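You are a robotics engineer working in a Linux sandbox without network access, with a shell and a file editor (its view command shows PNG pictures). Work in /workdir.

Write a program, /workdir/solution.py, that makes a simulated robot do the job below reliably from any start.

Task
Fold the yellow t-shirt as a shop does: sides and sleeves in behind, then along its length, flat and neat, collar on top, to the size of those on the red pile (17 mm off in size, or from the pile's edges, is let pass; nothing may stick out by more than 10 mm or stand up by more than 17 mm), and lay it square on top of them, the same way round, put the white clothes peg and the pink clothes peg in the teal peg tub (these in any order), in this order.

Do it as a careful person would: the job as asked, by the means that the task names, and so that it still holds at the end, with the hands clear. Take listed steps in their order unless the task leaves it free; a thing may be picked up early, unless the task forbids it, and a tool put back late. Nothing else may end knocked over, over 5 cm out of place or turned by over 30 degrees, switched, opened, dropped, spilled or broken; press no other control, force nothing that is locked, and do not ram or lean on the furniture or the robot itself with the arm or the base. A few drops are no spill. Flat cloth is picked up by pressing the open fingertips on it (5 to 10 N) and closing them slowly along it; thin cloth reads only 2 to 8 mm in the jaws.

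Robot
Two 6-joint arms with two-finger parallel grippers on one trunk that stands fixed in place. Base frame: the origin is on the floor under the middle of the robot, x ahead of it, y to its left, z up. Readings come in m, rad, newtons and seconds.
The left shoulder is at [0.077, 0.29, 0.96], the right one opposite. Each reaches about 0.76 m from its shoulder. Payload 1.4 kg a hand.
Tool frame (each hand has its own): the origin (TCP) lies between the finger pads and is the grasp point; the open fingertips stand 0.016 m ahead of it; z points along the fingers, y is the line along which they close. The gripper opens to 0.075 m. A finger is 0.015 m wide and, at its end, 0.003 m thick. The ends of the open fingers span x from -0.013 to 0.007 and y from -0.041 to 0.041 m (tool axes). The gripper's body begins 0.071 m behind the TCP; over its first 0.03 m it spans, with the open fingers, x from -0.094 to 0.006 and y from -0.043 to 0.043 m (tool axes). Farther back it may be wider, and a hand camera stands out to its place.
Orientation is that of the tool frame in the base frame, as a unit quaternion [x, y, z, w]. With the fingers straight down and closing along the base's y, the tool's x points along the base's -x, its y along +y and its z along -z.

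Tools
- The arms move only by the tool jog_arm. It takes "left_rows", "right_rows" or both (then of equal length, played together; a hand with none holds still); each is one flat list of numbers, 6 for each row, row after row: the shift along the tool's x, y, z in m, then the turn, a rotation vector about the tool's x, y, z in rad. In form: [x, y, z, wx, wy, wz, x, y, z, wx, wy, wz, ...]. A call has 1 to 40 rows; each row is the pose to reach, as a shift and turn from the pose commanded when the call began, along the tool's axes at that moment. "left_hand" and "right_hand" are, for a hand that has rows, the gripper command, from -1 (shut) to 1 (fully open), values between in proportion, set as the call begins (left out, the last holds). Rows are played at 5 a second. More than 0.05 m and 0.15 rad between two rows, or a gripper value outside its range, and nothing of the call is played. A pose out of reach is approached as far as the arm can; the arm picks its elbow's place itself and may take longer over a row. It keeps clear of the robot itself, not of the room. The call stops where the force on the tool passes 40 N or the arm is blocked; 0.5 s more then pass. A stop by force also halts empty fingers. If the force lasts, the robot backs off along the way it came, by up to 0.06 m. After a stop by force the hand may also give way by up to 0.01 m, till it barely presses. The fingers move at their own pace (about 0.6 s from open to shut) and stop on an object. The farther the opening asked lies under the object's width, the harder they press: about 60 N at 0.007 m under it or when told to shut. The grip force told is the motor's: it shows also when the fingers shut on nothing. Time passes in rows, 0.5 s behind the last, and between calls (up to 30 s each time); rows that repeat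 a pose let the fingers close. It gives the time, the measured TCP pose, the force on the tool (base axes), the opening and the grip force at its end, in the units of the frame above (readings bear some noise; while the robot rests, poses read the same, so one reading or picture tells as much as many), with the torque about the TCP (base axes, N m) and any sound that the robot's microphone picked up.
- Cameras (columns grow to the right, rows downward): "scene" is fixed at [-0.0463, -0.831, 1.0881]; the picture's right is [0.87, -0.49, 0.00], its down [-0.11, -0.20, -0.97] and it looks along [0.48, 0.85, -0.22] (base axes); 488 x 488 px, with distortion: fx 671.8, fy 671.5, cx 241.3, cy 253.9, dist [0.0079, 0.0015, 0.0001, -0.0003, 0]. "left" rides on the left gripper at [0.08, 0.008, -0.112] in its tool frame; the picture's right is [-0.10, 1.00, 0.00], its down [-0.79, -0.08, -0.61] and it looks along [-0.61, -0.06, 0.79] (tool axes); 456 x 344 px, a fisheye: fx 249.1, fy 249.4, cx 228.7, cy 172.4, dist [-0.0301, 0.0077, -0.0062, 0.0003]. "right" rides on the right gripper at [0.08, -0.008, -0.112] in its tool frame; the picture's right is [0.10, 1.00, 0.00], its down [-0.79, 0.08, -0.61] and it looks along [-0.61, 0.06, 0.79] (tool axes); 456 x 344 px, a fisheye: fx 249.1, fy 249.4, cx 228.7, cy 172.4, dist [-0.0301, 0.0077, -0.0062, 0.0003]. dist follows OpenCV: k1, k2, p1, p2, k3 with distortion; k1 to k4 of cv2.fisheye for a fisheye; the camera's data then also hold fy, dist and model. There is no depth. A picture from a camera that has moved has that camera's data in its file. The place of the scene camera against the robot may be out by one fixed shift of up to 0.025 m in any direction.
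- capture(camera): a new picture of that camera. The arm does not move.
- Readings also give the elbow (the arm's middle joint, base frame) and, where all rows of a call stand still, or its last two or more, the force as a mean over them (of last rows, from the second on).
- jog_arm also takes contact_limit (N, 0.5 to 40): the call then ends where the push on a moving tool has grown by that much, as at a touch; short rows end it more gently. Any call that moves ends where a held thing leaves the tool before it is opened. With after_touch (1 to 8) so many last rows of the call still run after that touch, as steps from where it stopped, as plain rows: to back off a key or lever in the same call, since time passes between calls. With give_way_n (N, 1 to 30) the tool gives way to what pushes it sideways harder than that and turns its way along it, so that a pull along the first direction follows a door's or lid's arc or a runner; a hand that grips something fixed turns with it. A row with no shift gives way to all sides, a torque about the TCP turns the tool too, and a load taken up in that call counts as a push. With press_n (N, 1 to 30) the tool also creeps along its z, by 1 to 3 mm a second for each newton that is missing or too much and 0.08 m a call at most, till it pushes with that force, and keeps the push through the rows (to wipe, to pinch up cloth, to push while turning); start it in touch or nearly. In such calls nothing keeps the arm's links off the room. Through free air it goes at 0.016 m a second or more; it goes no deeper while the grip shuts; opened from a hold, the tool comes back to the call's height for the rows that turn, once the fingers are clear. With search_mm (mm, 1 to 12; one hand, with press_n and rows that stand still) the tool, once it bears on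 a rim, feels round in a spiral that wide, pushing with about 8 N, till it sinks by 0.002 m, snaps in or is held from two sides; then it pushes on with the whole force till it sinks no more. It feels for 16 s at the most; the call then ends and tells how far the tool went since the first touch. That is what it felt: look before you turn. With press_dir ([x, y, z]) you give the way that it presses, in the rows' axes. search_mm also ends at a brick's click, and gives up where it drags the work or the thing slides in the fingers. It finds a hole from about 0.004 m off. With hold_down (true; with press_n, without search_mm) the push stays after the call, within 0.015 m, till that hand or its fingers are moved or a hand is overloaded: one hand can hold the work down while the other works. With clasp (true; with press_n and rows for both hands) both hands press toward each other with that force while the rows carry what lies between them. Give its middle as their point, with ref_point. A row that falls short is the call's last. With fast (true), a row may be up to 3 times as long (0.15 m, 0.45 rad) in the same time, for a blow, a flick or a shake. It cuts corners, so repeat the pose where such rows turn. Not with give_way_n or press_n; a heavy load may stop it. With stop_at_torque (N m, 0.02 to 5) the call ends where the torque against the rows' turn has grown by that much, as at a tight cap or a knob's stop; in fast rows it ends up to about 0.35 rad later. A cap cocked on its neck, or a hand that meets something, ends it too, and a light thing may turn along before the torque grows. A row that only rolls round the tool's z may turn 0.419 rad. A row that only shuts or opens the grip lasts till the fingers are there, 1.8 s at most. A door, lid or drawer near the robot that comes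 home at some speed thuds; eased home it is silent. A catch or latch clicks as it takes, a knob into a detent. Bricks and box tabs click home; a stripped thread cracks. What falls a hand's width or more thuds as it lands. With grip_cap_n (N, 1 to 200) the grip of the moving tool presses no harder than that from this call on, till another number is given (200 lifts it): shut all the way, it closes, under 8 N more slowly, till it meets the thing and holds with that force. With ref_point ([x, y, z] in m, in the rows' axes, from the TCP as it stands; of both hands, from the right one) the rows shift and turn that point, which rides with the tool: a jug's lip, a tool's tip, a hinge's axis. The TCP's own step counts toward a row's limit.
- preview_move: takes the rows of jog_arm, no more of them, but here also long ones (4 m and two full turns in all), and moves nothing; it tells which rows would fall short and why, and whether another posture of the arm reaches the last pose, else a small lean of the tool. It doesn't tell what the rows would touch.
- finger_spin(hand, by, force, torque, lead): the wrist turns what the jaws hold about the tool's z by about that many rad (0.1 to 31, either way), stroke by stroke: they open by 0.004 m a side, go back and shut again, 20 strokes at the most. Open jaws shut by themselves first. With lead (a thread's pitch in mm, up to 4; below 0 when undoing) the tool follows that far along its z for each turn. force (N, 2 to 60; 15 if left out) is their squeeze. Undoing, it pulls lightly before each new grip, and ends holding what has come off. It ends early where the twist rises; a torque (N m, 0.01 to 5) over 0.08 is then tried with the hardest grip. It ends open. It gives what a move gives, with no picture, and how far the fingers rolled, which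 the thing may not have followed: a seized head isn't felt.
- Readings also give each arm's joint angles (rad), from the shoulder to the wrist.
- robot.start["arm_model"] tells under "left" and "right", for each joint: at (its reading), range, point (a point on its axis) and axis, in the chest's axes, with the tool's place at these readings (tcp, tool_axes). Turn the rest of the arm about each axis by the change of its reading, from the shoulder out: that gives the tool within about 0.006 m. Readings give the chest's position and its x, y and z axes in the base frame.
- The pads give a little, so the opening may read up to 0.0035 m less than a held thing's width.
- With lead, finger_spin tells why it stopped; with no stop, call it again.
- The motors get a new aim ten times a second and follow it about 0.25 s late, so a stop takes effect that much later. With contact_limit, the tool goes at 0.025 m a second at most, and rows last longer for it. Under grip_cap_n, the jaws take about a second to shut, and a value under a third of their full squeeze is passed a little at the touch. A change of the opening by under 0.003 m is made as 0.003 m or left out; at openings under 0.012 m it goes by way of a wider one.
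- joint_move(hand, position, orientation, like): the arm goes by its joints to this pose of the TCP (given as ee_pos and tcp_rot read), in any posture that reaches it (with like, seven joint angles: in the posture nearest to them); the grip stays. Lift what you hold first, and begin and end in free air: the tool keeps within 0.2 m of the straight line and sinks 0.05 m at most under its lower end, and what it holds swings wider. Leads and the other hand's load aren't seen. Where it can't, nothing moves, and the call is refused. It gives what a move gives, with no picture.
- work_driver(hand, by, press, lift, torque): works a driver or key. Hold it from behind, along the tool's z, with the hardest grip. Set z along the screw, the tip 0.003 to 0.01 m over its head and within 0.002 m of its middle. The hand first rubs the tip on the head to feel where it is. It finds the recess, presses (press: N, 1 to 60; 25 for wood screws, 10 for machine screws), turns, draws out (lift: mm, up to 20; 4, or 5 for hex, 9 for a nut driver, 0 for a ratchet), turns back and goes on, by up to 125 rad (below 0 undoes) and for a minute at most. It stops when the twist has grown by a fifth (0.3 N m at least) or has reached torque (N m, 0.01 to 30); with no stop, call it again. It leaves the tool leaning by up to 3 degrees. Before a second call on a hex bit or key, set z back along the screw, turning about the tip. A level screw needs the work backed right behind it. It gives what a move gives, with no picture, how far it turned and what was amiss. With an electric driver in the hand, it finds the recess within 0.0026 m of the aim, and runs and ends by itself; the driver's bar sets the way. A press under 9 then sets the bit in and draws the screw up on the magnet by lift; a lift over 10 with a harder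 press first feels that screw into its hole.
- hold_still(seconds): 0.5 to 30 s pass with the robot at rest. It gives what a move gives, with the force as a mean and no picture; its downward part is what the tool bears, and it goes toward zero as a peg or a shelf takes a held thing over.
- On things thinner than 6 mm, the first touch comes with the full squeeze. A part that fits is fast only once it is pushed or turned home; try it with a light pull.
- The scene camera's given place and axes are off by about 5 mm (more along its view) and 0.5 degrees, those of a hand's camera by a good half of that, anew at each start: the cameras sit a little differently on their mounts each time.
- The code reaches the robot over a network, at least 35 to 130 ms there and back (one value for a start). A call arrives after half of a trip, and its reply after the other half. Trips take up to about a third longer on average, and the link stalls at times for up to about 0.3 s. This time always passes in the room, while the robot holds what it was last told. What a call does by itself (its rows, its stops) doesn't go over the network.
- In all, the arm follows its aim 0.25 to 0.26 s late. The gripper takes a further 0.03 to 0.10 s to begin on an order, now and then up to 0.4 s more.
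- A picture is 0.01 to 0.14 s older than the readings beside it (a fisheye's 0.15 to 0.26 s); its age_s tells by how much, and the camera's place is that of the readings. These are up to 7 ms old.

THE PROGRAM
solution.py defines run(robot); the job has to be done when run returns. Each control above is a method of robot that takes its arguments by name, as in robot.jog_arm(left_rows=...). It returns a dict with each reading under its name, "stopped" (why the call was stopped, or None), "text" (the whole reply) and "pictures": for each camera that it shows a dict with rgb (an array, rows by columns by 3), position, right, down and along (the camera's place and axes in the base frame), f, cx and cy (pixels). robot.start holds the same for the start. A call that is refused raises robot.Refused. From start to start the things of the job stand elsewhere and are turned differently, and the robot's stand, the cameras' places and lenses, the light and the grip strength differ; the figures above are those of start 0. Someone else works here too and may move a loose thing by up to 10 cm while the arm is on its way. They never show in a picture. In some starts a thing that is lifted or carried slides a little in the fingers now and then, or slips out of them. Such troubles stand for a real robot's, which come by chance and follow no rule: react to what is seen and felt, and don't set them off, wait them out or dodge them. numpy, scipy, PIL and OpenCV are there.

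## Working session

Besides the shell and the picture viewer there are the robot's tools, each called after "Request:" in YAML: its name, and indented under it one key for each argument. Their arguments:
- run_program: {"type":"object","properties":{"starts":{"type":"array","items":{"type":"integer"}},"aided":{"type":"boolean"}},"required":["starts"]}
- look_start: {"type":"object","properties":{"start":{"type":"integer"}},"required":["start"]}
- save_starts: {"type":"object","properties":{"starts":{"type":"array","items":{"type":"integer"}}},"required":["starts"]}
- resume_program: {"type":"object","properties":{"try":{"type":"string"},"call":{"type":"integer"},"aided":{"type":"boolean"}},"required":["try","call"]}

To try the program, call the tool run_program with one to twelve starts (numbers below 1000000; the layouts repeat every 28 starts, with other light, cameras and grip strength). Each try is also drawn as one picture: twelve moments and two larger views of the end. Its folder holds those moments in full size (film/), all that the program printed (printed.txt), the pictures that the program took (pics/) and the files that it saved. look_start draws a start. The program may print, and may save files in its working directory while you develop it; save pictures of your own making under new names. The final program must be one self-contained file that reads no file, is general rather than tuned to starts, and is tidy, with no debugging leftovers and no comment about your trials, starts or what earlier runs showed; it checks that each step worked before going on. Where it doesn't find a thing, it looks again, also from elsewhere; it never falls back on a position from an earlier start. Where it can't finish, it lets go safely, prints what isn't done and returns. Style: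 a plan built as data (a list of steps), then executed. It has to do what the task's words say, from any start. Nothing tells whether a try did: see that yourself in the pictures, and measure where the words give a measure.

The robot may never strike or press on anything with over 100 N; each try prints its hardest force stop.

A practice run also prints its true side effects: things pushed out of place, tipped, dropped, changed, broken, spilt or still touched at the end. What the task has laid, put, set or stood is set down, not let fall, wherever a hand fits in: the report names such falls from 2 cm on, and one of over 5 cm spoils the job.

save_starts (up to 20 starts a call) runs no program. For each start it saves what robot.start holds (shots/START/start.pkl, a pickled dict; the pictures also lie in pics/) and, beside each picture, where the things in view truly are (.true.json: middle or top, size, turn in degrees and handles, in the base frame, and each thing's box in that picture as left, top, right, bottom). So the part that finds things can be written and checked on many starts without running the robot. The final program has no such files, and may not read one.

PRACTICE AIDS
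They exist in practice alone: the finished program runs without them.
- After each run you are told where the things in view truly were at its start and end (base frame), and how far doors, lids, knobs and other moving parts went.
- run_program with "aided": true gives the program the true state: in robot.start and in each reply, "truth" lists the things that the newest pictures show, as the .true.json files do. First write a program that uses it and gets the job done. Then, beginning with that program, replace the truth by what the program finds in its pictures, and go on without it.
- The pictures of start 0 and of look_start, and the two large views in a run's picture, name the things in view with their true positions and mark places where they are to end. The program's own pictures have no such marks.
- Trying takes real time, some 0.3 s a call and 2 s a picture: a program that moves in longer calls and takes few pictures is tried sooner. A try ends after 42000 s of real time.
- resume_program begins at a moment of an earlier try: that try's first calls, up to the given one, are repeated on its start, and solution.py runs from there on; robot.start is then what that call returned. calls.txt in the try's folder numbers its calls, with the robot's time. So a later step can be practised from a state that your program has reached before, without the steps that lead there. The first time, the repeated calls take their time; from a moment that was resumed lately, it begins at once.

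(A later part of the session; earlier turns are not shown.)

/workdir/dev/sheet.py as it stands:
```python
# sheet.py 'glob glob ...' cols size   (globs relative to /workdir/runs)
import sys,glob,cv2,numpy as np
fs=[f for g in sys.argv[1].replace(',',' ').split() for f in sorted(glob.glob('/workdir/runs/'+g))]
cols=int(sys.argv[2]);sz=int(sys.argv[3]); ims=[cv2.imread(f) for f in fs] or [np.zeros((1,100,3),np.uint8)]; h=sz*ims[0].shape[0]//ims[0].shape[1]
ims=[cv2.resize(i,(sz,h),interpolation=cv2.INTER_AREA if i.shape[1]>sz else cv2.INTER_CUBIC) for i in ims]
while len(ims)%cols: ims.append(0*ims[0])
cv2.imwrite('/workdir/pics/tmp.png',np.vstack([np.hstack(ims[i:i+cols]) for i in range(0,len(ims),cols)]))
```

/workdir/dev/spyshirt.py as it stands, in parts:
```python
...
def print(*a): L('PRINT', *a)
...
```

```bash
cd /workdir && cat dev/prof2.py dev/spyshirt.py dev/spyon.py dev/build.sh dev/st.sh; cat dev/ed.py; ls runs | tail -40 | tr '\n' ' '
```

```text
exec(open('/workdir/dev/off.py').read())
def wall(v,places,heights):
    pts=np.concatenate(np.broadcast_arrays(places[None,:,:1],places[None,:,1:],TABLE+heights[:,None,None]),-1); at=v.pixels(pts).astype(np.float32)
    return cv2.remap(v.image(),at,None,cv2.INTER_CUBIC).clip(0),cv2.remap(v.clear().astype(np.uint8),at,None,cv2.INTER_NEAREST)>0
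ims=[]
for f in sorted(sum((glob.glob('/workdir/runs/%s_*/profiles.pkl'%x) for x in sys.argv[1:]),[])):
    for D in pickle.load(open(f,'rb')):
        P=Frame(*D['pile']); T=1000*(D['truth']['yellow t-shirt']['top_z']-TABLE); o=[]
        for v in views_of(D):
            H=np.arange(-.02,.125,.0005); d=unit(P.origin-v.position[:2])
            im,cl=wall(v,P.origin+np.outer(np.arange(-.15,.15,.001),left_of(d)),H); c=Colours(im)
            m=ndimage.binary_opening((c.shirt|c.print)&cl,iterations=3); lab,n=ndimage.label(m); m=lab==1+np.bincount(lab.ravel())[1:].argmax(); top=H[m.any(1)].max()
            rim=Line(P(np.r_[SQUARE,SQUARE[:1]]*(FOLDED-.012)),.001); k=(rim.normals*unit(v.position[:2]-rim.points)).sum(1)>.3; k&=P.local(rim.points)[:,1]<.08; pl=rim.points[k]
            if len(pl)>10:
                im2,cl2=wall(v,pl,H); c2=Colours(im2); r=ndimage.binary_opening(c2.things['pile'],iterations=2); ok=r.any(0)&cl2[:80].all(0); b=H[r.argmax(0)]*norm(P.origin-v.position[:2])/norm(pl-v.position[:2])
                b=np.median(b[ok]) if ok.sum()>10 else np.nan
            else: b=np.nan
            o.append('cam%.0f e%+.1f b%+.1f'%(1000*(v.position[2]-TABLE),1000*top-T,1000*b))
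            im[m^ndimage.binary_erosion(m)]=255; im[abs(H)<.0003]=255; im[abs(H-.042)<.0003]=255; im[abs(H-T/1000)<.0003]=(0,255,0); ims.append(cv2.resize(im[::-1]*1.3,(500,240)))
        print(f.split('start')[1][:3],round(T),' | '.join(o))
save('tmp',tile(ims[:18],3))
STORE = []; WALL = 2000; LAST = [None]
def keys(sc):
    T = SPY.truth
    if 'yellow t-shirt' not in T: return None
    if 'folded red t-shirt' not in T: return None
    if 'shift' not in vars(SPY):
        SPY.turn = np.mean([a.error[0] for a in sc.rig.arms]); SPY.shift = sc.pile.origin - rot_z(SPY.turn)[:2, :2] @ np.array(T['folded red t-shirt']['centre'][:2])
    t = T['yellow t-shirt']; return np.array(t['own_corners'] + [t['neck'], t['centre']]) @ rot_z(SPY.turn).T + np.r_[SPY.shift, -TABLE]
_tv = top_view
def top_view(views, grid, height):
    r = _tv(views, grid, height); top_view.last = (views, grid, height, r[0]); return r
NOTE = ['']
def _look(eyes, sight, *a):
    if LAST[0] is top_view.last[0][0].rgb: return
    LAST[0] = top_view.last[0][0].rgb
    if time.time() - SPY.t0 > WALL and NOTE[0] in ('end', 'ends', 'middle', 'side', 'hem'): raise KeyboardInterrupt
    views, g, h, img = top_view.last; K = keys(eyes.scene); img = img.copy(); o = sight.outline
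    STORE.append(dict(views=pack(views), K=K, c=o.centre, h=h, note=NOTE[0], truth=dict(SPY.truth))); pickle.dump(STORE, open('looks.pkl', 'wb')); n = len(STORE)
    text = '%d/%d %s' % (START, n, NOTE[0])
    if K is not None:
        for i, k in enumerate(K[:5]):
            u = tuple(g.pixels(k).astype(int)); cv2.circle(img, u, 2, (255, 0, 0), -1); cv2.putText(img, 'hHsSn'[i], u, 0, .6, (255, 0, 0), 1)
        text += ' h%.0f' % (1000 * (SPY.truth['yellow t-shirt']['top_z'] - TABLE))
    mid = g.pixels((o.points.min(0) + o.points.max(0)) / 2); half = 190 if np.ptp(o.points, axis=0).max() > .33 else 120
    img = cv2.resize(cv2.getRectSubPix(img.clip(0, 255).astype(np.uint8), (2 * half, 2 * half), tuple(mid.tolist())), (380, 380), interpolation=cv2.INTER_CUBIC)
    cv2.putText(img, text, (5, 20), 0, .7, (255, 255, 255), 2); save('look%02d' % n, img); L('look', n, NOTE[0], round(o.area, 3), o.centre, text.split()[-1])
    if NOTE[0] in ('its_length', 'the_pile'):
        for cam in ('scene',): save('side%02d' % n, np.array(SPY.capture(camera=cam)['pictures'][cam]['rgb']))
        y, r = (SPY.truth.get(t) for t in ('yellow t-shirt', 'folded red t-shirt'))
        if y and r:
            f = Frame(r['centre'][:2], np.radians(r['yaw'])); f = Frame(f.origin, eyes.scene.pile.turn + wrap(f.turn - eyes.scene.pile.turn, np.pi))
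            L('  truth', (f.local(np.array(y['corners'] + [y['neck'], y['centre']])[:, :2]) * 1000).round().astype(int).tolist())
watch(Eyes, 'look', _look)
watch(Sight, 'pose', lambda s, f: L('  pose', f.origin, round(f.turn % 6.283, 2), 'up' * bool(s.face_up(f)), [round(s.shows(p, f), 2).item() for p in (COLLAR, FLANKS[1], FLANKS[-1], BODY)]))
_moves = Spreader.moves
def _m(s, *a):
    for m in _moves(s, *a): NOTE[0] = m[0]; L(' try', m[0], *[g.place for g in m[1].values()]); yield m
Spreader.moves = _m
watch(Lay, 'ways', lambda s, r, g, f, *a: L('  lay', f.origin, round(float(f.turn), 2)))
watch(Strip, '__init__', lambda s, r, *a: L('  strip', (s.sides.T * 1000).round().astype(int).tolist(), s.length, 'collar', s.collar, 'hem', s.farthest(-1, -1), 'tip', s.farthest(-1, .1), s.frame.origin, s.frame.turn))
watch(Packet, '__init__', lambda s, r, *a: L('  packet', s.size, s.frame.origin, s.frame.turn))
def MM(v): return (np.array(v) * 1000).round().astype(int).tolist()
_check = Stacker.check
def check(s, p):
    P = s.scene.pile; rim = P.local(p.outline.points); L('  RESULT', MM(p.size), MM(P.local(p.frame.origin)), round(wrap(p.frame.turn - P.turn), 3), 'over r,c,l,f', MM(np.r_[rim.max(0), -rim.min(0)] - np.tile(FOLDED / 2, 2))); return _check(s, p)
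Stacker.check = check
watch(Eyes, 'sight', lambda s, r, *a: setattr(Eyes, 'last', r))
watch(Stacker, 'watch', lambda s, f, a, *o: (Eyes.last and _look(s.eyes, Eyes.last)) or L(f is not o[-1],'  seen', MM(s.scene.pile.local(f.origin)), round(wrap(f.turn - s.scene.pile.turn), 3), 'hold', MM(f.local(a.aimed_pose()[0][:2])), 'hand', MM(s.scene.pile.local(a.aimed_pose()[0][:2])), round(wrap(angle_of(a.pose()[1][:, 2]) - s.scene.pile.turn - ALONG), 3)))
def _haul(h, r, *a):
    P = h.scene.pile; L('  haul', h.arm.side[0], round(h.entry - ALONG, 2), 'cost %.1f' % h.cost, 'from', MM(P.local(h.places[0])), round(wrap(h.turns[0] - P.turn), 2), 'tw', (h.pointings - h.turns - h.entry)[[0, 12]].round(2), 'expect', MM(P.local(h.expected.origin)), round(wrap(h.expected.turn - P.turn), 3), 'end', MM(P.local(h.places[-1])), round(wrap(h.turns[-1] - P.turn), 3))
    w = r[h.arm]; STORE[-1]['haul'] = dict(places=P.local(w.places[:, :2]), point=w.closing - P.turn, turn=h.turns[0] - P.turn, entry=h.entry, pile=(P.origin, P.turn))
watch(Haul, 'ways', _haul)
PROFILES = []
def profiles(s):
    S = sorted(s.stoops(), key=lambda t: -t[2]); got = []
    for arm, track, e in S:
        if len(got) < 3 and all(a is not arm or abs(track[-1] - t[-1]).max() > .7 for a, t in got): got.append((arm, track))
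    V = [s.profile(*g) for g in got]; P = s.scene.pile
    PROFILES.append(dict(views=pack(V), pile=(P.origin, P.turn), truth=dict(SPY.truth))); pickle.dump(PROFILES, open('profiles.pkl', 'wb')); L('  profiles', len(S), len(V))
_measure = Folder.measure
def measure(s, e, h):
    try: return _measure(s, e, h)
    finally:
        if h: profiles(Stacker(s.rig, s.scene, s.hands, s.eyes, s))
Folder.measure = measure
_run, _plan = run, make_plan
def print(*a): L('PRINT', *a)
def make_plan(rig):
    plan = _plan(rig)
    for st in plan:
        def act(*a, st=st, f=st.action):
            L('STEP', st.name); NOTE[0] = '_'.join(st.name.split()[-2:]); f(*a)
            if f.__name__ in ('explore', 'clear_away'): keep_scene(getattr(f.__self__, 'scene', f.__self__))
        st.action = act
    return plan
def run(robot):
    global SPY
    SPY = Spy(robot)
    try: _run(SPY)
    except KeyboardInterrupt: L('PRINT wall')
    except Exception: L('CRASH', traceback.format_exc()[-900:]); builtins.print('CRASH')
SPY = None
# why(course): which constraint is worst
def why(c):
    q=np.hstack([t+np.array([a.joint_error(x) for x in t]) for a,t in c.tracks.items()]); m=abs(c.strains(q)[0])
    names=[]
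    for a in c.arms: names+=[a.side[0]+':'+n for n in ['px','py','pz']+['gap%d'%i for i in range(1,10)]+['floor']+['j%d'%i for i in range(6)]+['level','lean','elbow']]
    names+=['arm%d'%i for i in range(16)]
    o=np.argsort(-m.max(0))[:3]
    return ' '.join('%s@%d=%.0f'%(names[k],m[:,k].argmax(),m[:,k].max()) for k in o)
def L(*a): SPY.log(*a)
def watch(cls, name, tell):
    old = getattr(cls, name)
    def new(self, *a, **k):
        r = old(self, *a, **k); tell(self, r, *a, **k); return r
    setattr(cls, name, new)
def pack(V): return [(v.arm.side, cv2.imencode('.jpg', v.rgb[..., ::-1], [1, 97, cv2.IMWRITE_JPEG_SAMPLING_FACTOR, cv2.IMWRITE_JPEG_SAMPLING_FACTOR_444])[1], v.position, v.axes, v.shut, v.q, v.way) for v in V]
def mm(arms): return [round(a.width * 1000, 1) for a in arms]
watch(Course, '__init__', lambda s, r, *a: (s.grasp or not s.sound) and L('  course', ''.join(a.side[0] for a in s.arms), s.length, round(s.cost), round(s.fault, 1), why(s) * bool(s.fault > 3)))
watch(Hands, 'take', lambda s, r, c, *a: L('  pinch', r, mm(c.arms), [((a.pose()[0] - w.places[HOLD_ROW]) * 1000).round().tolist() for a, w in zip(c.arms, c.ways)]))
watch(Hands, 'follow', lambda s, r, c, *a: L('  follow', r, mm(c.arms), [((a.pose()[0] - w.places[-1]) * 1000).round().tolist() for a, w in zip(c.arms, c.ways)]))
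_lg = Hands.let_go
def let_go(s, arms, *o): L('  open from', mm(arms)); _lg(s, arms, *o)
Hands.let_go = let_go
watch(Rig, 'recover', lambda s, r, a: L('  RECOVER', a.side))
watch(Scene, 'locate', lambda s, r, n: L('  at', n, r.centre, round(r.turn, 2)))
def keep_scene(sc):
    sv = sc.survey; pickle.dump(dict(errors=[a.error for a in sc.rig.arms], table=sv.table, places=sv.places, heap=sc.shirt.mean(0), pile=(sc.pile.origin, sc.pile.turn), things={k: vars(b) for k, b in sc.things.items()}), open('/workdir/dev/scene/%d.pkl' % START, 'wb'))
def load_scene(sc, n):
    D = pickle.load(open('/workdir/dev/scene/%d.pkl' % n, 'rb')); sc.rig.left.error, sc.rig.right.error = D['errors']; sc.survey.table, sc.survey.places, sc.shirt = D['table'], D['places'], disc(D['heap'], .17)
    sc.pile = Frame(*D['pile']); sc.things = {k: Block(**b) for k, b in D['things'].items()}
#!/bin/bash
# usage: build.sh extra files ; smoke-tests up to the first robot call
cd /workdir; cat src/[a-y]_*.py dev/hooks.py "$@" > solution.py; mkdir -p /tmp/sm_start0; cd /tmp/sm_start0
python3 - <<'P'
import runpy,pickle
class R:
    start=pickle.load(open('/workdir/shots/0/start.pkl','rb')); Refused=KeyError
    def __getattr__(s,n): print('smoke ok',n); raise SystemExit
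runpy.run_path('/workdir/solution.py')['run'](R())
print(open('log.txt').read()[-900:])
P
#!/bin/bash
# one line per start of a run
cd /workdir; date; for r in $(ls -d runs/$1_* | sort -V); do echo "${r#*start}: $(grep -oP '\] look \d+ \K\S+' $r/log.txt | tr '\n' ' ')| $(grep -E 'PRINT|CRASH|Error' $r/log.txt | grep -v 'Not done' | cut -d' ' -f3- | cut -c1-90 | tr '\n' ';') stops $(grep -c '!!' $r/log.txt) $(tail -n1 $r/log.txt | cut -d' ' -f1)"; done
def sub(p,*pairs):
    import glob
    p=glob.glob('/workdir/'+p+'*')[0]; s=open(p).read()
    for a,b in zip(pairs[::2],pairs[1::2]):
        if isinstance(a,tuple): i=s.index(a[0]); j=s.index(a[1],i) if a[1] else len(s); s=s[:i]+b+s[j:]
        else:
            assert a in s,(p,a); s=s.replace(a,b)
    open(p,'w').write(s)
047_start150 047_start151 047_start153 048_start154 048_start156 048_start157 048_start159 048_start160 048_start161 048_start162 048_start163 048_start164 048_start165 048_start166 048_start167 049_start168 049_start169 049_start170 049_start171 049_start172 049_start173 049_start174 049_start175 049_start178 049_start179 049_start181 049_start187 050_start176 050_start177 050_start180 050_start182 050_start184 050_start185 050_start188 050_start189 050_start190 050_start191 050_start192 050_start193 051_start164 
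```

```bash
cd /workdir && bash dev/st.sh 050 | cut -c1-420; cat dev/hooks.py | head -70
```

```text
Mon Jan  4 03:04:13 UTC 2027
176: the_shirt end ends hem side side first_side second_sleeve second_sleeve its_length the_pile the_pile the_pile the_pile the_pile | lay it on the pile: the folded shirt does not lie square on the pile;wall; stops 0 [2097|559|c359]
177: the_shirt end end end ends hem side side first_side second_sleeve second_sleeve its_length the_pile the_pile the_pile the_pile the_pile | lay it on the pile: the folded shirt does not lie square on the pile;spread the shirt: the yellow shirt is not to be seen; stops 0 [2549|620|c415]
180: the_shirt end ends side side side first_side second_sleeve second_sleeve its_length the_pile the_pile the_shirt end ends | lay it on the pile: the fingers did not get hold of the shirt;lay it on the pile: the fingers did not get hold of the shirt;lay it on the pile: the fingers did not get hold of the shirt;wall; stops 0 [2034|599|c393]
182: the_shirt end end ends side side side first_side end ends end ends side | fold in the first side: the shirt lies twisted;wall; stops 0 [2055|566|c352]
184: the_shirt end end end ends end ends ends end ends hem side side | wall; stops 0 [2018|539|c342]
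185: the_shirt end end end ends end ends side side end ends side first_side second_sleeve second_sleeve its_length the_pile the_pile the_pile the_pile the_pile | lay it on the pile: the folded shirt does not lie square on the pile;wall; stops 0 [2713|705|c431]
188: the_shirt end end end end end end ends hem side first_side side first_side | fold in the first side: the first side is not folded neatly;fold in the first side: the first side is not folded neatly;wall; stops 0 [2062|561|c335]
189: the_shirt end ends hem side side first_side second_sleeve second_sleeve its_length the_pile the_pile the_pile the_pile the_pile | Done.; stops 0 [1837|573|c370]
190: the_shirt end ends hem side end end ends side side side side first_side second_sleeve second_sleeve its_length the_pile the_pile the_pile the_pile the_pile | lay it on the pile: the folded shirt does not lie square on the pile;wall; stops 0 [2687|772|c472]
191: the_shirt end ends end ends side side first_side second_sleeve second_sleeve its_length the_pile the_pile the_pile the_pile the_pile | lay it on the pile: the folded shirt is not of the pile's size;wall; stops 1 [2190|560|c360]
192: the_shirt end ends side first_side side end end ends end end ends end | fold in the first side: the first side is not folded neatly;fold in the first side: the shirt lies twisted;wall; stops 0 [2023|592|c356]
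193: the_shirt end ends hem side side first_side side end ends hem side side first_side second_sleeve second_sleeve its_length | fold in the first side: the first side is not folded neatly;fold in the first side: the shirt lies twisted;fold it along its length: the folded shirt is not of the pile's size;wall; stops 0 [2407|657|c398]
import os, time, pickle, builtins, traceback
START = int(os.getcwd().split('start')[-1].split('_')[0]) if 'start' in os.getcwd() else -1
class Spy:
    def __init__(s, robot):
        s.r = robot; s.start = robot.start; s.Refused = robot.Refused; s.calls = 0
        if 'arm_model' not in s.start or s.start.get('time_s', 1) > 0:
            s.start = robot.hold_still(seconds=.5); s.start['pictures'] = {c: robot.capture(camera=c)['pictures'][c] for c in ('left', 'right')}; s.calls = 3
        s.last = s.start; s.truth = {}; s.t0 = time.time(); s.f = open('log.txt', 'w'); s.see(robot.start)
    def see(s, r):
        for t in r.get('truth', [])[::-1]:
            if 'centre' in t and not (t['name'].startswith('folded') and t['centre'][2] < .76) and 'brass' not in t['name']:
                o = s.truth.get(t['name']); s.truth[t['name']] = t
                if o and t['name'].endswith(('red t-shirt', 'tub')) and np.linalg.norm(np.subtract(o['centre'], t['centre'])) > .004: s.log('   MOVED', t['name'], o['centre'], t['centre'])
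    def log(s, *a):
        builtins.print('[%.0f|%.0f|c%d]' % (time.time() - s.t0, s.last['time_s'], s.calls), *[np.round(x, 4 if isinstance(x, float) else 3).tolist() if isinstance(x, (np.ndarray, float)) else x for x in a], file=s.f, flush=True)
    def __getattr__(s, n):
        def f(**k):
            r = getattr(s.r, n)(**k); s.see(r); s.calls += 1
            if 'time_s' in r:
                s.last = r
                extra = [l for l in r['text'].split('\n') if not l.startswith(('left_', 'right_', 'chest', 'time_s', 'stops so')) and 'joints allow' not in l]
                if extra or r['stopped']: s.log('   !!', n, [e[:150] for e in extra], *[np.round(r[a + q], 2).tolist() for a in ('left', 'right') if a in (r['stopped'] or '') for q in ('_ft_force', '_joint angles')])
            elif n == 'preview_move' and 'every' not in r['text']: s.log('   ??', r['text'][:170])
            return r
        return f
def save(name, img): cv2.imwrite(name + '.png', np.clip(img[..., ::-1], 0, 255).astype(np.uint8))
```

```bash
cd /workdir && grep -hE 'RESULT' runs/0{48,49,50}_*/log.txt | cut -c1-140; grep -nE '!!|MOVED' runs/050_*/log.txt | cut -c1-220
```

```text
[1689|420|c294]   RESULT [198, 231] [-4, -21] 0.09 over r,c,l,f [0, -14, 18, 23]
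[2253|559|c358]   RESULT [203, 217] [0, -14] -0.01 over r,c,l,f [8, -18, 16, 14]
[1788|483|c336]   RESULT [179, 216] [-6, -1] 0.004 over r,c,l,f [-8, -7, 4, -3]
[3105|756|c462]   RESULT [196, 235] [3, -8] 0.017 over r,c,l,f [7, 2, 6, 18]
[1892|497|c321]   RESULT [181, 238] [1, -12] -0.015 over r,c,l,f [-1, -3, 6, 19]
[1671|437|c291]   RESULT [195, 233] [9, -12] 0.033 over r,c,l,f [13, -8, 4, 15]
[1868|511|c340]   RESULT [182, 223] [8, -8] -0.137 over r,c,l,f [15, -11, -2, 14]
[2134|529|c348]   RESULT [198, 224] [1, -4] -0.109 over r,c,l,f [19, -1, 9, 9]
[2946|775|c475]   RESULT [166, 213] [-23, -7] 0.142 over r,c,l,f [-22, -2, 10, 10]
[1901|528|c343]   RESULT [198, 229] [8, 1] -0.075 over r,c,l,f [25, 3, 1, 15]
[2159|552|c364]   RESULT [190, 208] [24, 5] -0.182 over r,c,l,f [32, 2, -13, 19]
[2532|671|c414]   RESULT [202, 215] [6, 15] -0.035 over r,c,l,f [17, 10, 2, -9]
[1787|512|c324]   RESULT [182, 219] [-8, 5] -0.075 over r,c,l,f [-6, 6, 8, 5]
[2551|745|c456]   RESULT [214, 216] [8, 9] -0.032 over r,c,l,f [24, 6, 9, -3]
runs/050_start189/log.txt:144:[1831|562|c363]    MOVED teal peg tub [0.349, -0.314, 0.76] [0.343, -0.313, 0.76]
runs/050_start190/log.txt:237:[2345|687|c414]    MOVED folded red t-shirt [0.609, -0.1, 0.771] [0.603, -0.112, 0.771]
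runs/050_start191/log.txt:41:[398|192|c146]    !! jog_arm ['stopped in row 2 (right hand): the force on the tool passed its limit at 74 N (the readings are from after the stop); the commanded pose is now the me'] [0.7, -
```

```bash
cd /workdir && tail -n 16 runs/050_start177/log.txt | cut -c1-200; tail -n 50 runs/050_start177/calls.txt | head -24 | cut -c1-170; grep -h profiles runs/0{49,50}_*/log.txt; sed -n 28,46p runs/050_start191/log.txt | cut -c1-260
```

```text
[2119|518|c341]   open from [8.0]
[2143|530|c348] look 17 the_pile 0.037 [0.624, -0.186] h101
[2143|530|c349]   truth [[97, 110], [-82, 109], [-31, -98], [72, -130], [46, 108], [26, -7]]
[2143|530|c349]   packet [0.19, 0.208] [0.624, -0.185] 4.6062
[2159|552|c364]   profiles 29 3
[2159|552|c364]   RESULT [190, 208] [24, 5] -0.182 over r,c,l,f [32, 2, -13, 19]
[2159|552|c364] PRINT lay it on the pile: the folded shirt does not lie square on the pile
[2159|552|c364] STEP spread the shirt
[2159|552|c364]  try middle [0.633, -0.166]
[2161|552|c364]   lay [0.425, 0.3] 2.0
[2163|556|c365]   course r 41 48 0.7 
[2217|563|c370]   pinch True [3.6] [[8.0, -16.0, 5.0]]
[2278|569|c371]   follow True [3.2] [[3.0, -3.0, 1.0]]
[2278|569|c371]   open from [3.2]
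[2536|617|c414] PRINT spread the shirt: the yellow shirt is not to be seen
[2549|620|c415] PRINT Not done: spread the shirt, fold in the first side, fold in the second side, fold in the second sleeve, fold it along its length, lay it on the pile, put the white peg in the tub
366 556.3 s preview_move
367 558.5 s jog_arm
368 560.2 s jog_arm
369 561.5 s jog_arm
370 562.9 s jog_arm
371 568.9 s jog_arm
372 571.1 s jog_arm
373 572.2 s jog_arm
374 574.2 s jog_arm
375 575.6 s jog_arm
376 577.9 s jog_arm
377 580.1 s jog_arm
378 580.2 s capture
379 581.9 s jog_arm
380 582.0 s capture
381 583.5 s jog_arm
382 583.5 s capture
383 585.4 s jog_arm
384 585.4 s capture
385 587.1 s jog_arm
386 587.2 s capture
387 590.4 s jog_arm
388 590.4 s capture
389 592.0 s jog_arm
[1901|528|c343]   profiles 17 3
[2159|552|c364]   profiles 29 3
[2532|671|c414]   profiles 42 3
[1787|512|c324]   profiles 16 3
[2551|745|c456]   profiles 12 3
[2032|528|c344]   profiles 30 3
[134|146|c121]   lay [0.35, -0.2] 4.48
[135|146|c121]   course l 57 175 5.2 l:elbow@11=5 l:lean@11=4 l:gap5@11=3
[135|146|c121]  try end [0.669, 0.005]
[137|146|c121]   lay [0.375, -0.288] 4.72
[137|146|c121]   course r 57 196 4.3 r:elbow@11=4 r:lean@11=3 r:gap5@12=3
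[188|157|c126]   pinch True [4.3] [[5.0, -2.0, 1.0]]
[309|167|c128]   follow True [4.3] [[0.0, 3.0, 1.0]]
[309|167|c128]   open from [4.3]
[332|181|c140] look 2 end 0.046 [0.336, -0.072] h49
[332|181|c140]   pose [0.385, -0.149] 1.47  [0.0, 0.02, 0.08, 0.33]
[332|181|c140]  try ends [0.342, -0.287] [0.384, 0.097]
[335|181|c140]   lay [0.7, -0.012] 0.08
[337|185|c141]   course rl 43 57 1.2 
[398|192|c146]    !! jog_arm ['stopped in row 2 (right hand): the force on the tool passed its limit at 74 N (the readings are from after the stop); the commanded pose is now the me'] [0.7, -0.7, 1.7] [0.02, 0.58, 0.0, 2.02, 0.57, 1.32, 0.2]
[398|192|c146]   open from [2.7, 3.1]
[434|196|c149]   RECOVER right
[435|198|c151]   RECOVER left
[436|199|c152]   pinch False [0.0, 0.0] [[2.0, -30.0, 149.0], [-9.0, 84.0, 188.0]]
[443|207|c159] look 3 ends 0.044 [0.335, -0.059] h50
```

```bash
cd /workdir && grep -nE 'the_pile|haul|pinch|packet|truth|course' runs/050_start180/log.txt | tail -n 42 | cut -c1-230; cat src/b_camera.py | sed -n 45,140p
```

```text
60:[803|295|c206]   course rl 45 180 1.2 
61:[832|302|c211]   pinch True [2.7, 4.3] [[0.0, -12.0, -3.0], [6.0, 1.0, 1.0]]
67:[931|325|c222]   course lr 43 146 1.1 
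68:[965|333|c227]   pinch True [3.5, 4.3] [[1.0, -1.0, -1.0], [-2.0, -9.0, -2.0]]
75:[1054|357|c240]   course l 23 28 1.3 
76:[1088|364|c245]   pinch True [2.2] [[6.0, -2.0, -1.0]]
82:[1142|381|c257]   course l 27 28 1.1 
83:[1177|388|c262]   pinch True [2.2] [[4.0, 4.0, -1.0]]
90:[1237|406|c274]   course lr 46 499 6.5 r:gap5@45=7 r:py@45=4 r:pz@45=2
91:[1237|406|c274]   course lr 46 434 4.5 r:gap5@45=3 r:pz@45=1 r:py@45=1
92:[1278|412|c279]   pinch True [2.6, 4.3] [[1.0, -6.0, -1.0], [-6.0, -7.0, 0.0]]
96:[1419|429|c288]   truth [[-222, -220], [-420, -182], [-440, -378], [-233, -385], [-439, -303], [-324, -288]]
97:[1419|429|c288]   packet [0.205, 0.235] [0.379, 0.307] 6.0932
99:[1425|437|c295]   packet [0.178, 0.224] [0.615, -0.068] 4.5643
100:[1425|437|c295]   packet [0.205, 0.236] [0.379, 0.307] 6.0933
101:[1428|440|c296]   haul l -0.35 cost 11.4 from [-269, -216] 1.53 tw [0.0, -0.6] expect [-3, 4] 0.0 end [71, -62] 0.0
102:[1428|440|c296]   course l 76 200 1.1 
104:[1490|453|c303]   pinch False [0.0] [[-49.0, -78.0, 78.0]]
107:[1496|461|c310]   packet [0.179, 0.224] [0.614, -0.068] 4.5643
108:[1501|467|c315] look 11 the_pile 0.043 [0.376, 0.305] h39
109:[1502|467|c316]   truth [[-224, -225], [-420, -182], [-440, -378], [-232, -385], [-439, -303], [-324, -288]]
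110:[1502|467|c316]   packet [0.204, 0.237] [0.379, 0.306] 6.1119
111:[1504|470|c317]   haul l -0.35 cost 11.9 from [-269, -213] 1.54 tw [-0.0, -0.6] expect [-3, 4] -0.002 end [71, -62] -0.002
112:[1504|470|c317]   course l 73 643 16.7 l:gap1@12=2 l:pz@12=1 l:py@7=0
113:[1504|470|c317]   haul l -0.1 cost 13.9 from [-269, -213] 1.54 tw [-0.0, -0.6] expect [-3, 4] -0.002 end [71, -62] -0.002
114:[1505|470|c317]   course l 71 270 1.1 
116:[1560|483|c324]   pinch False [0.0] [[-32.0, -83.0, 75.0]]
119:[1567|491|c331]   packet [0.178, 0.224] [0.614, -0.068] 4.5603
120:[1572|497|c336] look 12 the_pile 0.044 [0.376, 0.305] h37
121:[1573|497|c337]   truth [[-218, -228], [-420, -182], [-440, -378], [-232, -385], [-439, -302], [-324, -288]]
122:[1573|497|c337]   packet [0.206, 0.236] [0.379, 0.306] 6.1125
123:[1575|500|c338]   haul l -0.35 cost 12.0 from [-269, -213] 1.54 tw [0.0, -0.6] expect [-3, 4] -0.002 end [72, -62] -0.002
124:[1576|500|c338]   course l 73 616 16.7 l:gap1@12=2 l:pz@12=1 l:py@7=0
125:[1576|500|c338]   haul l -0.1 cost 13.9 from [-269, -213] 1.54 tw [0.0, -0.6] expect [-3, 4] -0.001 end [72, -62] -0.001
126:[1576|500|c338]   course l 71 271 1.2 
128:[1635|513|c345]   pinch False [0.0] [[-35.0, -84.0, 75.0]]
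135:[1644|522|c350]   course l 54 43 1.0 
136:[1691|529|c355]   pinch True [4.2] [[5.0, 3.0, -3.0]]
143:[1811|552|c365]   course rl 43 73 1.2 
145:[1872|562|c372]   pinch False [0.0, 0.0] [[-1.0, -61.0, 115.0], [0.0, 59.0, 118.0]]
150:[1884|575|c380]   course rl 43 68 1.2 
151:[1934|582|c385]   pinch True [3.8, 4.2] [[-4.0, -10.0, -1.0], [2.0, 3.0, -1.0]]
            angle = r / self.stretch(angle)
        return np.concatenate([xy * (np.sin(angle) / r)[..., None], np.cos(angle)[..., None]], -1)


class Colours:
    """Masks of the things' colours in a white-balanced image."""

    def __init__(self, image):
        self.smooth = cv2.GaussianBlur(image, (0, 0), 0.7) + 4
        red = np.log(self.smooth[..., 0] / self.smooth[..., 1])
        blue = np.log(self.smooth[..., 2] / self.smooth[..., 1])
        light = self.smooth.mean(2)
        self.table = (blue - red > 0.3) & (blue > 0.12) & (red < -0.08) & (red > -0.42) & (light > 30)
        level = np.median(light[self.table]) if self.table.any() else 110
        self.shirt = (blue < -0.4) & (red > 0.02) & (red < 0.12 - 0.26 * blue)
        self.print = (blue < -0.3) & (red > 0.17 - 0.26 * blue)
        self.things = {"white peg": (light > 1.3 * level) & (abs(red) < 0.13) & (abs(blue) < 0.15),
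                       "pink peg": (red > 0.12) & (blue > 0.08),
                       "tub": red < -0.55,
                       "pile": (red > 0.27) & (blue > -0.04)}
        self.in_tub = {"white peg": (light > level) & (abs(red) < 0.16) & (abs(blue + 0.04) < 0.15), "pink peg": red > 0.2}


class View:
    """A hand camera's picture, placed by the arm's present calibration."""

    def __init__(self, arm, rgb):
        self.arm, self.rgb, self.lens = arm, rgb, arm.lens
        self.q, self.way, self.shut = arm.read.copy(), arm.way.copy(), arm.width < 0.03
        self.nudge = np.zeros(6)
        self.place()

    def place(self):
        position, axes = self.arm.camera_at(self.q, self.way)
        self.position, self.axes = position + self.nudge[:3], rot_of(self.nudge[3:]) @ axes

    def clear(self):
        return clear_pixels(self.arm.side, self.shut)

    def image(self):
        """The picture, white-balanced on the grey body of the gripper."""
        grey = self.rgb[305:, 180:280].reshape(-1, 3).mean(0) + 4
        return (self.rgb * np.clip(grey[1] / grey, 0.87, 1.15)).astype(np.float32)

    def pixels(self, points):
        return self.lens.pixels((points - self.position) @ self.axes)

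    def ground(self, pixels, height=0.0):
        rays = self.lens.rays(pixels) @ self.axes.T
        reach = (TABLE + height - self.position[2]) / np.minimum(rays[..., 2], -1e-3)
        return self.position[:2] + rays[..., :2] * reach[..., None]


class Grid:
    """A square raster on the table, seen from above: x runs up its rows and y to the left."""

    def __init__(self, centre, half, cell):
        self.centre, self.cell, self.size = np.asarray(centre, float)[:2], cell, 2 * int(half / cell) + 1

    def places(self, pixels):
        return self.centre - (np.asarray(pixels, float)[..., ::-1] - self.size // 2) * self.cell

    def pixels(self, places):
        return ((self.centre - np.asarray(places)[..., :2]) / self.cell + self.size // 2)[..., ::-1]

    def all_places(self):
        return self.places(np.stack(np.meshgrid(np.arange(self.size), np.arange(self.size)), -1))

    def sample(self, raster, places):
        at = np.clip(np.round(self.pixels(places)).astype(int), 0, self.size - 1)
        return raster[at[..., 1], at[..., 0]]


def rectify(view, grid, height):
    """A view laid out on the grid, and how good it is at each place."""
    points = on_plane(grid.all_places(), height)
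    at = view.pixels(points).astype(np.float32)
    inside = np.minimum(cv2.distanceTransform(view.clear().astype(np.uint8), cv2.DIST_L2, 3) / 10, 1)
    offset = view.position - points
    quality = cv2.remap(inside, at, None, cv2.INTER_LINEAR) * offset[..., 2]**2 / norm(offset)**3
    return cv2.remap(view.image(), at, None, cv2.INTER_CUBIC).clip(0), quality


def top_view(views, grid, height):
    """The views merged on the grid with their exposures matched, and where any of them sees."""
    merged, weights = np.zeros((grid.size, grid.size, 3)), np.zeros((grid.size, grid.size))
    for view in views:
        image, quality = rectify(view, grid, height)
        shared = (quality > 0.3) & (weights > 0.3**10)
        if shared.sum() > 200:
            image *= np.median(merged[shared].sum(1) / (image[shared].sum(1) + 1))
        weights += quality**10
        merged += (image - merged) * (quality**10 / (weights + 1e-40))[..., None]
    return merged.astype(np.float32), weights > 1e-20
```

```bash
cd /workdir && for f in runs/0{44,45,46,47,48,49,50}_*/log.txt; do python3 - "$f" <<'P'
import sys,re
L=open(sys.argv[1]).read().split('\n'); last=None
for i,l in enumerate(L):
    if ' haul ' in l: last=l
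    if 'pinch' in l and last and 'course' in ''.join(L[i-2:i]) and 'haul' in ''.join(L[i-4:i]):
        s=int(sys.argv[1].split('start')[1][:3]); print(sys.argv[1][5:17],s%28,last.split(']',1)[1][:52],l.split(']',1)[1][:22]); last=None
P
done; python3 dev/sheet.py '050_start180/look10.png 050_start180/look11.png 050_start180/side10.png 050_start180/side11.png 050_start191/look02.png 050_start191/look03.png' 3 400; ls runs/050_start180/film
```

```text
046_start112 0    haul r -0.1 cost 3.1 from [-387, -42] 1.5 tw [-0.    pinch True [8.1] [[
046_start114 2    haul l -0.35 cost 9.9 from [-264, -213] 0.71 tw [    pinch True [7.6] [[
046_start114 2    haul l -0.35 cost 9.2 from [-265, -160] 0.76 tw [    pinch True [8.4] [[
046_start123 11    haul r -0.35 cost 4.4 from [-361, 87] 0.59 tw [-0    pinch True [7.8] [[
046_start128 16    haul l -0.35 cost 23.0 from [-398, -87] 0.76 tw [    pinch True [7.6] [[
047_start141 1    haul r 0.15 cost 7.6 from [-271, -249] 1.75 tw [-    pinch True [7.8] [[
047_start142 2    haul l -0.35 cost 8.6 from [-220, -194] 0.82 tw [    pinch True [7.6] [[
047_start143 3    haul r 0.15 cost 4.5 from [-425, -70] 1.43 tw [-0    pinch True [6.8] [[
047_start144 4    haul r 0.15 cost 5.5 from [-379, -151] 1.51 tw [-    pinch True [7.7] [[
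047_start146 6    haul r -0.35 cost 15.8 from [-507, -224] 1.92 tw     pinch True [8.5] [[
047_start147 7    haul r 0.15 cost 6.2 from [-330, -242] 1.9 tw [-0    pinch True [7.8] [[
047_start150 10    haul r 0.15 cost 3.4 from [-457, 34] 1.33 tw [-0.    pinch True [8.1] [[
047_start151 11    haul r -0.1 cost 3.8 from [-345, 90] 0.61 tw [-0.    pinch True [7.7] [[
048_start154 14    haul r -0.1 cost 3.9 from [-296, 155] 0.39 tw [0.    pinch True [8.4] [[
048_start156 16    haul r -0.1 cost 23.4 from [-356, -78] 0.75 tw [-    pinch True [7.3] [[
048_start157 17    haul r -0.35 cost 4.7 from [-330, 101] 0.55 tw [0    pinch True [7.7] [[
048_start159 19    haul r -0.1 cost 4.4 from [-430, 57] 1.31 tw [0.0    pinch True [7.8] [[
048_start160 20    haul r 0.15 cost 3.7 from [-378, 68] 0.97 tw [-0.    pinch True [5.9] [[
048_start161 21    haul r 0.15 cost 3.4 from [-366, 80] 0.9 tw [0.0,    pinch True [6.3] [[
048_start163 23    haul r 0.15 cost 6.8 from [-445, -95] 1.43 tw [0.    pinch True [6.0] [[
048_start164 24    haul r -0.1 cost 18.1 from [-390, -251] 1.74 tw [    pinch True [7.4] [[
048_start165 25    haul r 0.15 cost 11.2 from [-340, -119] 1.3 tw [0    pinch True [6.8] [[
048_start166 26    haul r 0.15 cost 5.9 from [-485, -42] 1.49 tw [0.    pinch True [7.8] [[
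049_start168 0    haul r 0.15 cost 8.5 from [-361, -66] 1.41 tw [-0    pinch True [8.1] [[
049_start169 1    haul r -0.1 cost 31.7 from [-259, -279] 1.79 tw [    pinch True [8.1] [[
049_start171 3    haul r 0.15 cost 5.7 from [-493, -50] 1.38 tw [-0    pinch True [7.8] [[
049_start174 6    haul r -0.1 cost 15.8 from [-457, -246] 1.76 tw [    pinch True [5.4] [[
049_start178 10    haul r 0.15 cost 4.6 from [-447, 39] 1.32 tw [0.0    pinch True [6.5] [[
049_start179 11    haul r -0.1 cost 5.2 from [-352, 71] 0.63 tw [-0.    pinch True [6.4] [[
049_start181 13    haul r -0.35 cost 5.3 from [-413, 86] 0.65 tw [-0    pinch True [7.8] [[
049_start187 19    haul r -0.1 cost 4.2 from [-462, 82] 1.18 tw [-0.    pinch True [8.1] [[
050_start176 8    haul r 0.15 cost 7.9 from [-371, -92] 1.43 tw [0.    pinch True [6.7] [[
050_start177 9    haul r 0.15 cost 9.6 from [-401, -122] 1.37 tw [-    pinch True [8.0] [[
050_start180 12    haul l -0.35 cost 11.4 from [-269, -216] 1.53 tw     pinch False [0.0] [
050_start180 12    haul l -0.1 cost 13.9 from [-269, -213] 1.54 tw [    pinch False [0.0] [
050_start180 12    haul l -0.1 cost 13.9 from [-269, -213] 1.54 tw [    pinch False [0.0] [
050_start185 17    haul r -0.35 cost 4.7 from [-341, 95] 0.57 tw [-0    pinch True [8.7] [[
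050_start189 21    haul r 0.15 cost 3.6 from [-383, 94] 0.94 tw [0.0    pinch True [7.9] [[
050_start190 22    haul r -0.1 cost 12.5 from [-339, -101] 1.56 tw [    pinch True [7.0] [[
050_start191 23    haul r 0.15 cost 7.8 from [-437, -90] 1.37 tw [-0    pinch True [7.4] [[
00_0s.png
01_25s.png
02_63s.png
03_88s.png
04_114s.png
05_147s.png
06_216s.png
07_270s.png
08_339s.png
09_420s.png
10_525s.png
11_599s.png
```

View /workdir/pics/tmp.png

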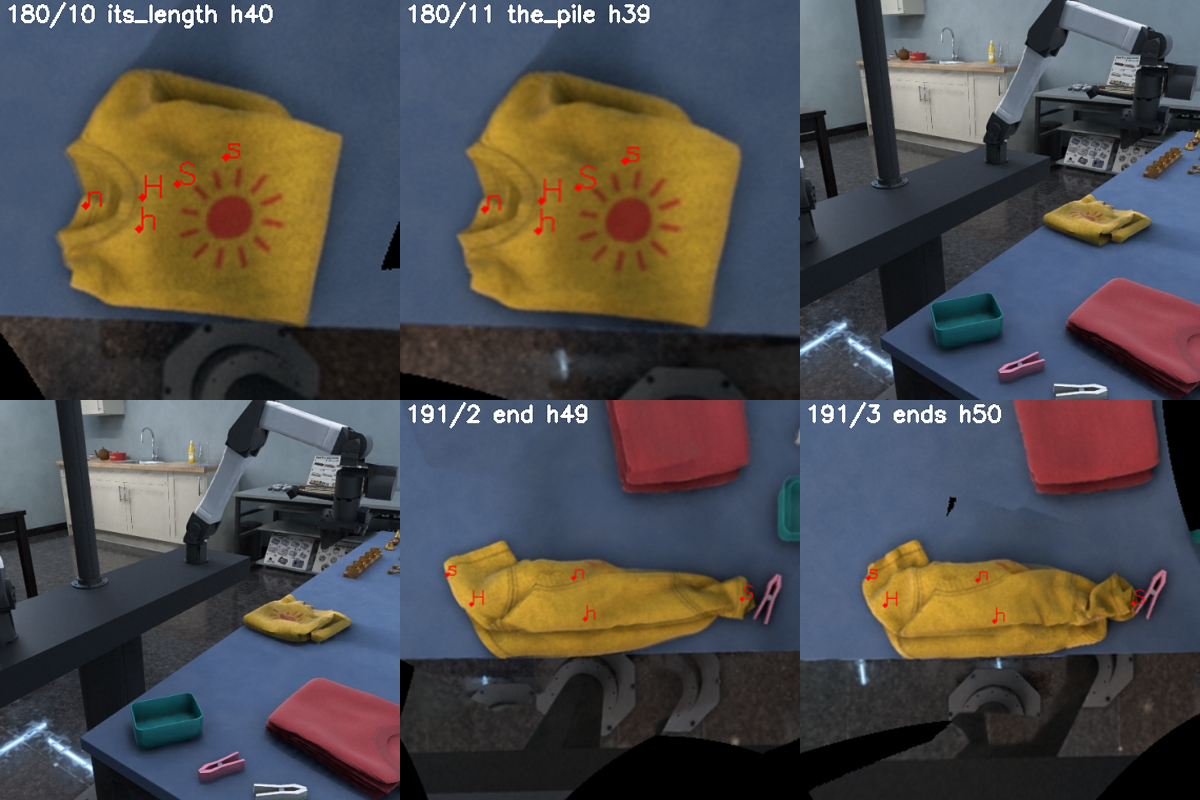

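```bash
cd /workdir && ls runs/050_start177/pics | grep png | tail -n 22 | tr '\n' ' '; f=$(ls runs/050_start177/pics/*right.png | tail -n 6 | sed 's#runs/##' | tr '\n' ' '); python3 dev/sheet.py "$f 050_start177/film/10* 050_start177/film/11*" 4 400
```

```text
395_left.png 400_left.png 405_left.png 421_left.png 423_left.png 425_left.png 427_left.png 429_left.png 432_left.png 434_left.png 436_left.png 438_left.png 440_left.png 442_left.png 444_left.png 446_left.png 448_left.png 450_left.png 452_left.png 454_left.png 456_left.png 458_left.png 
```

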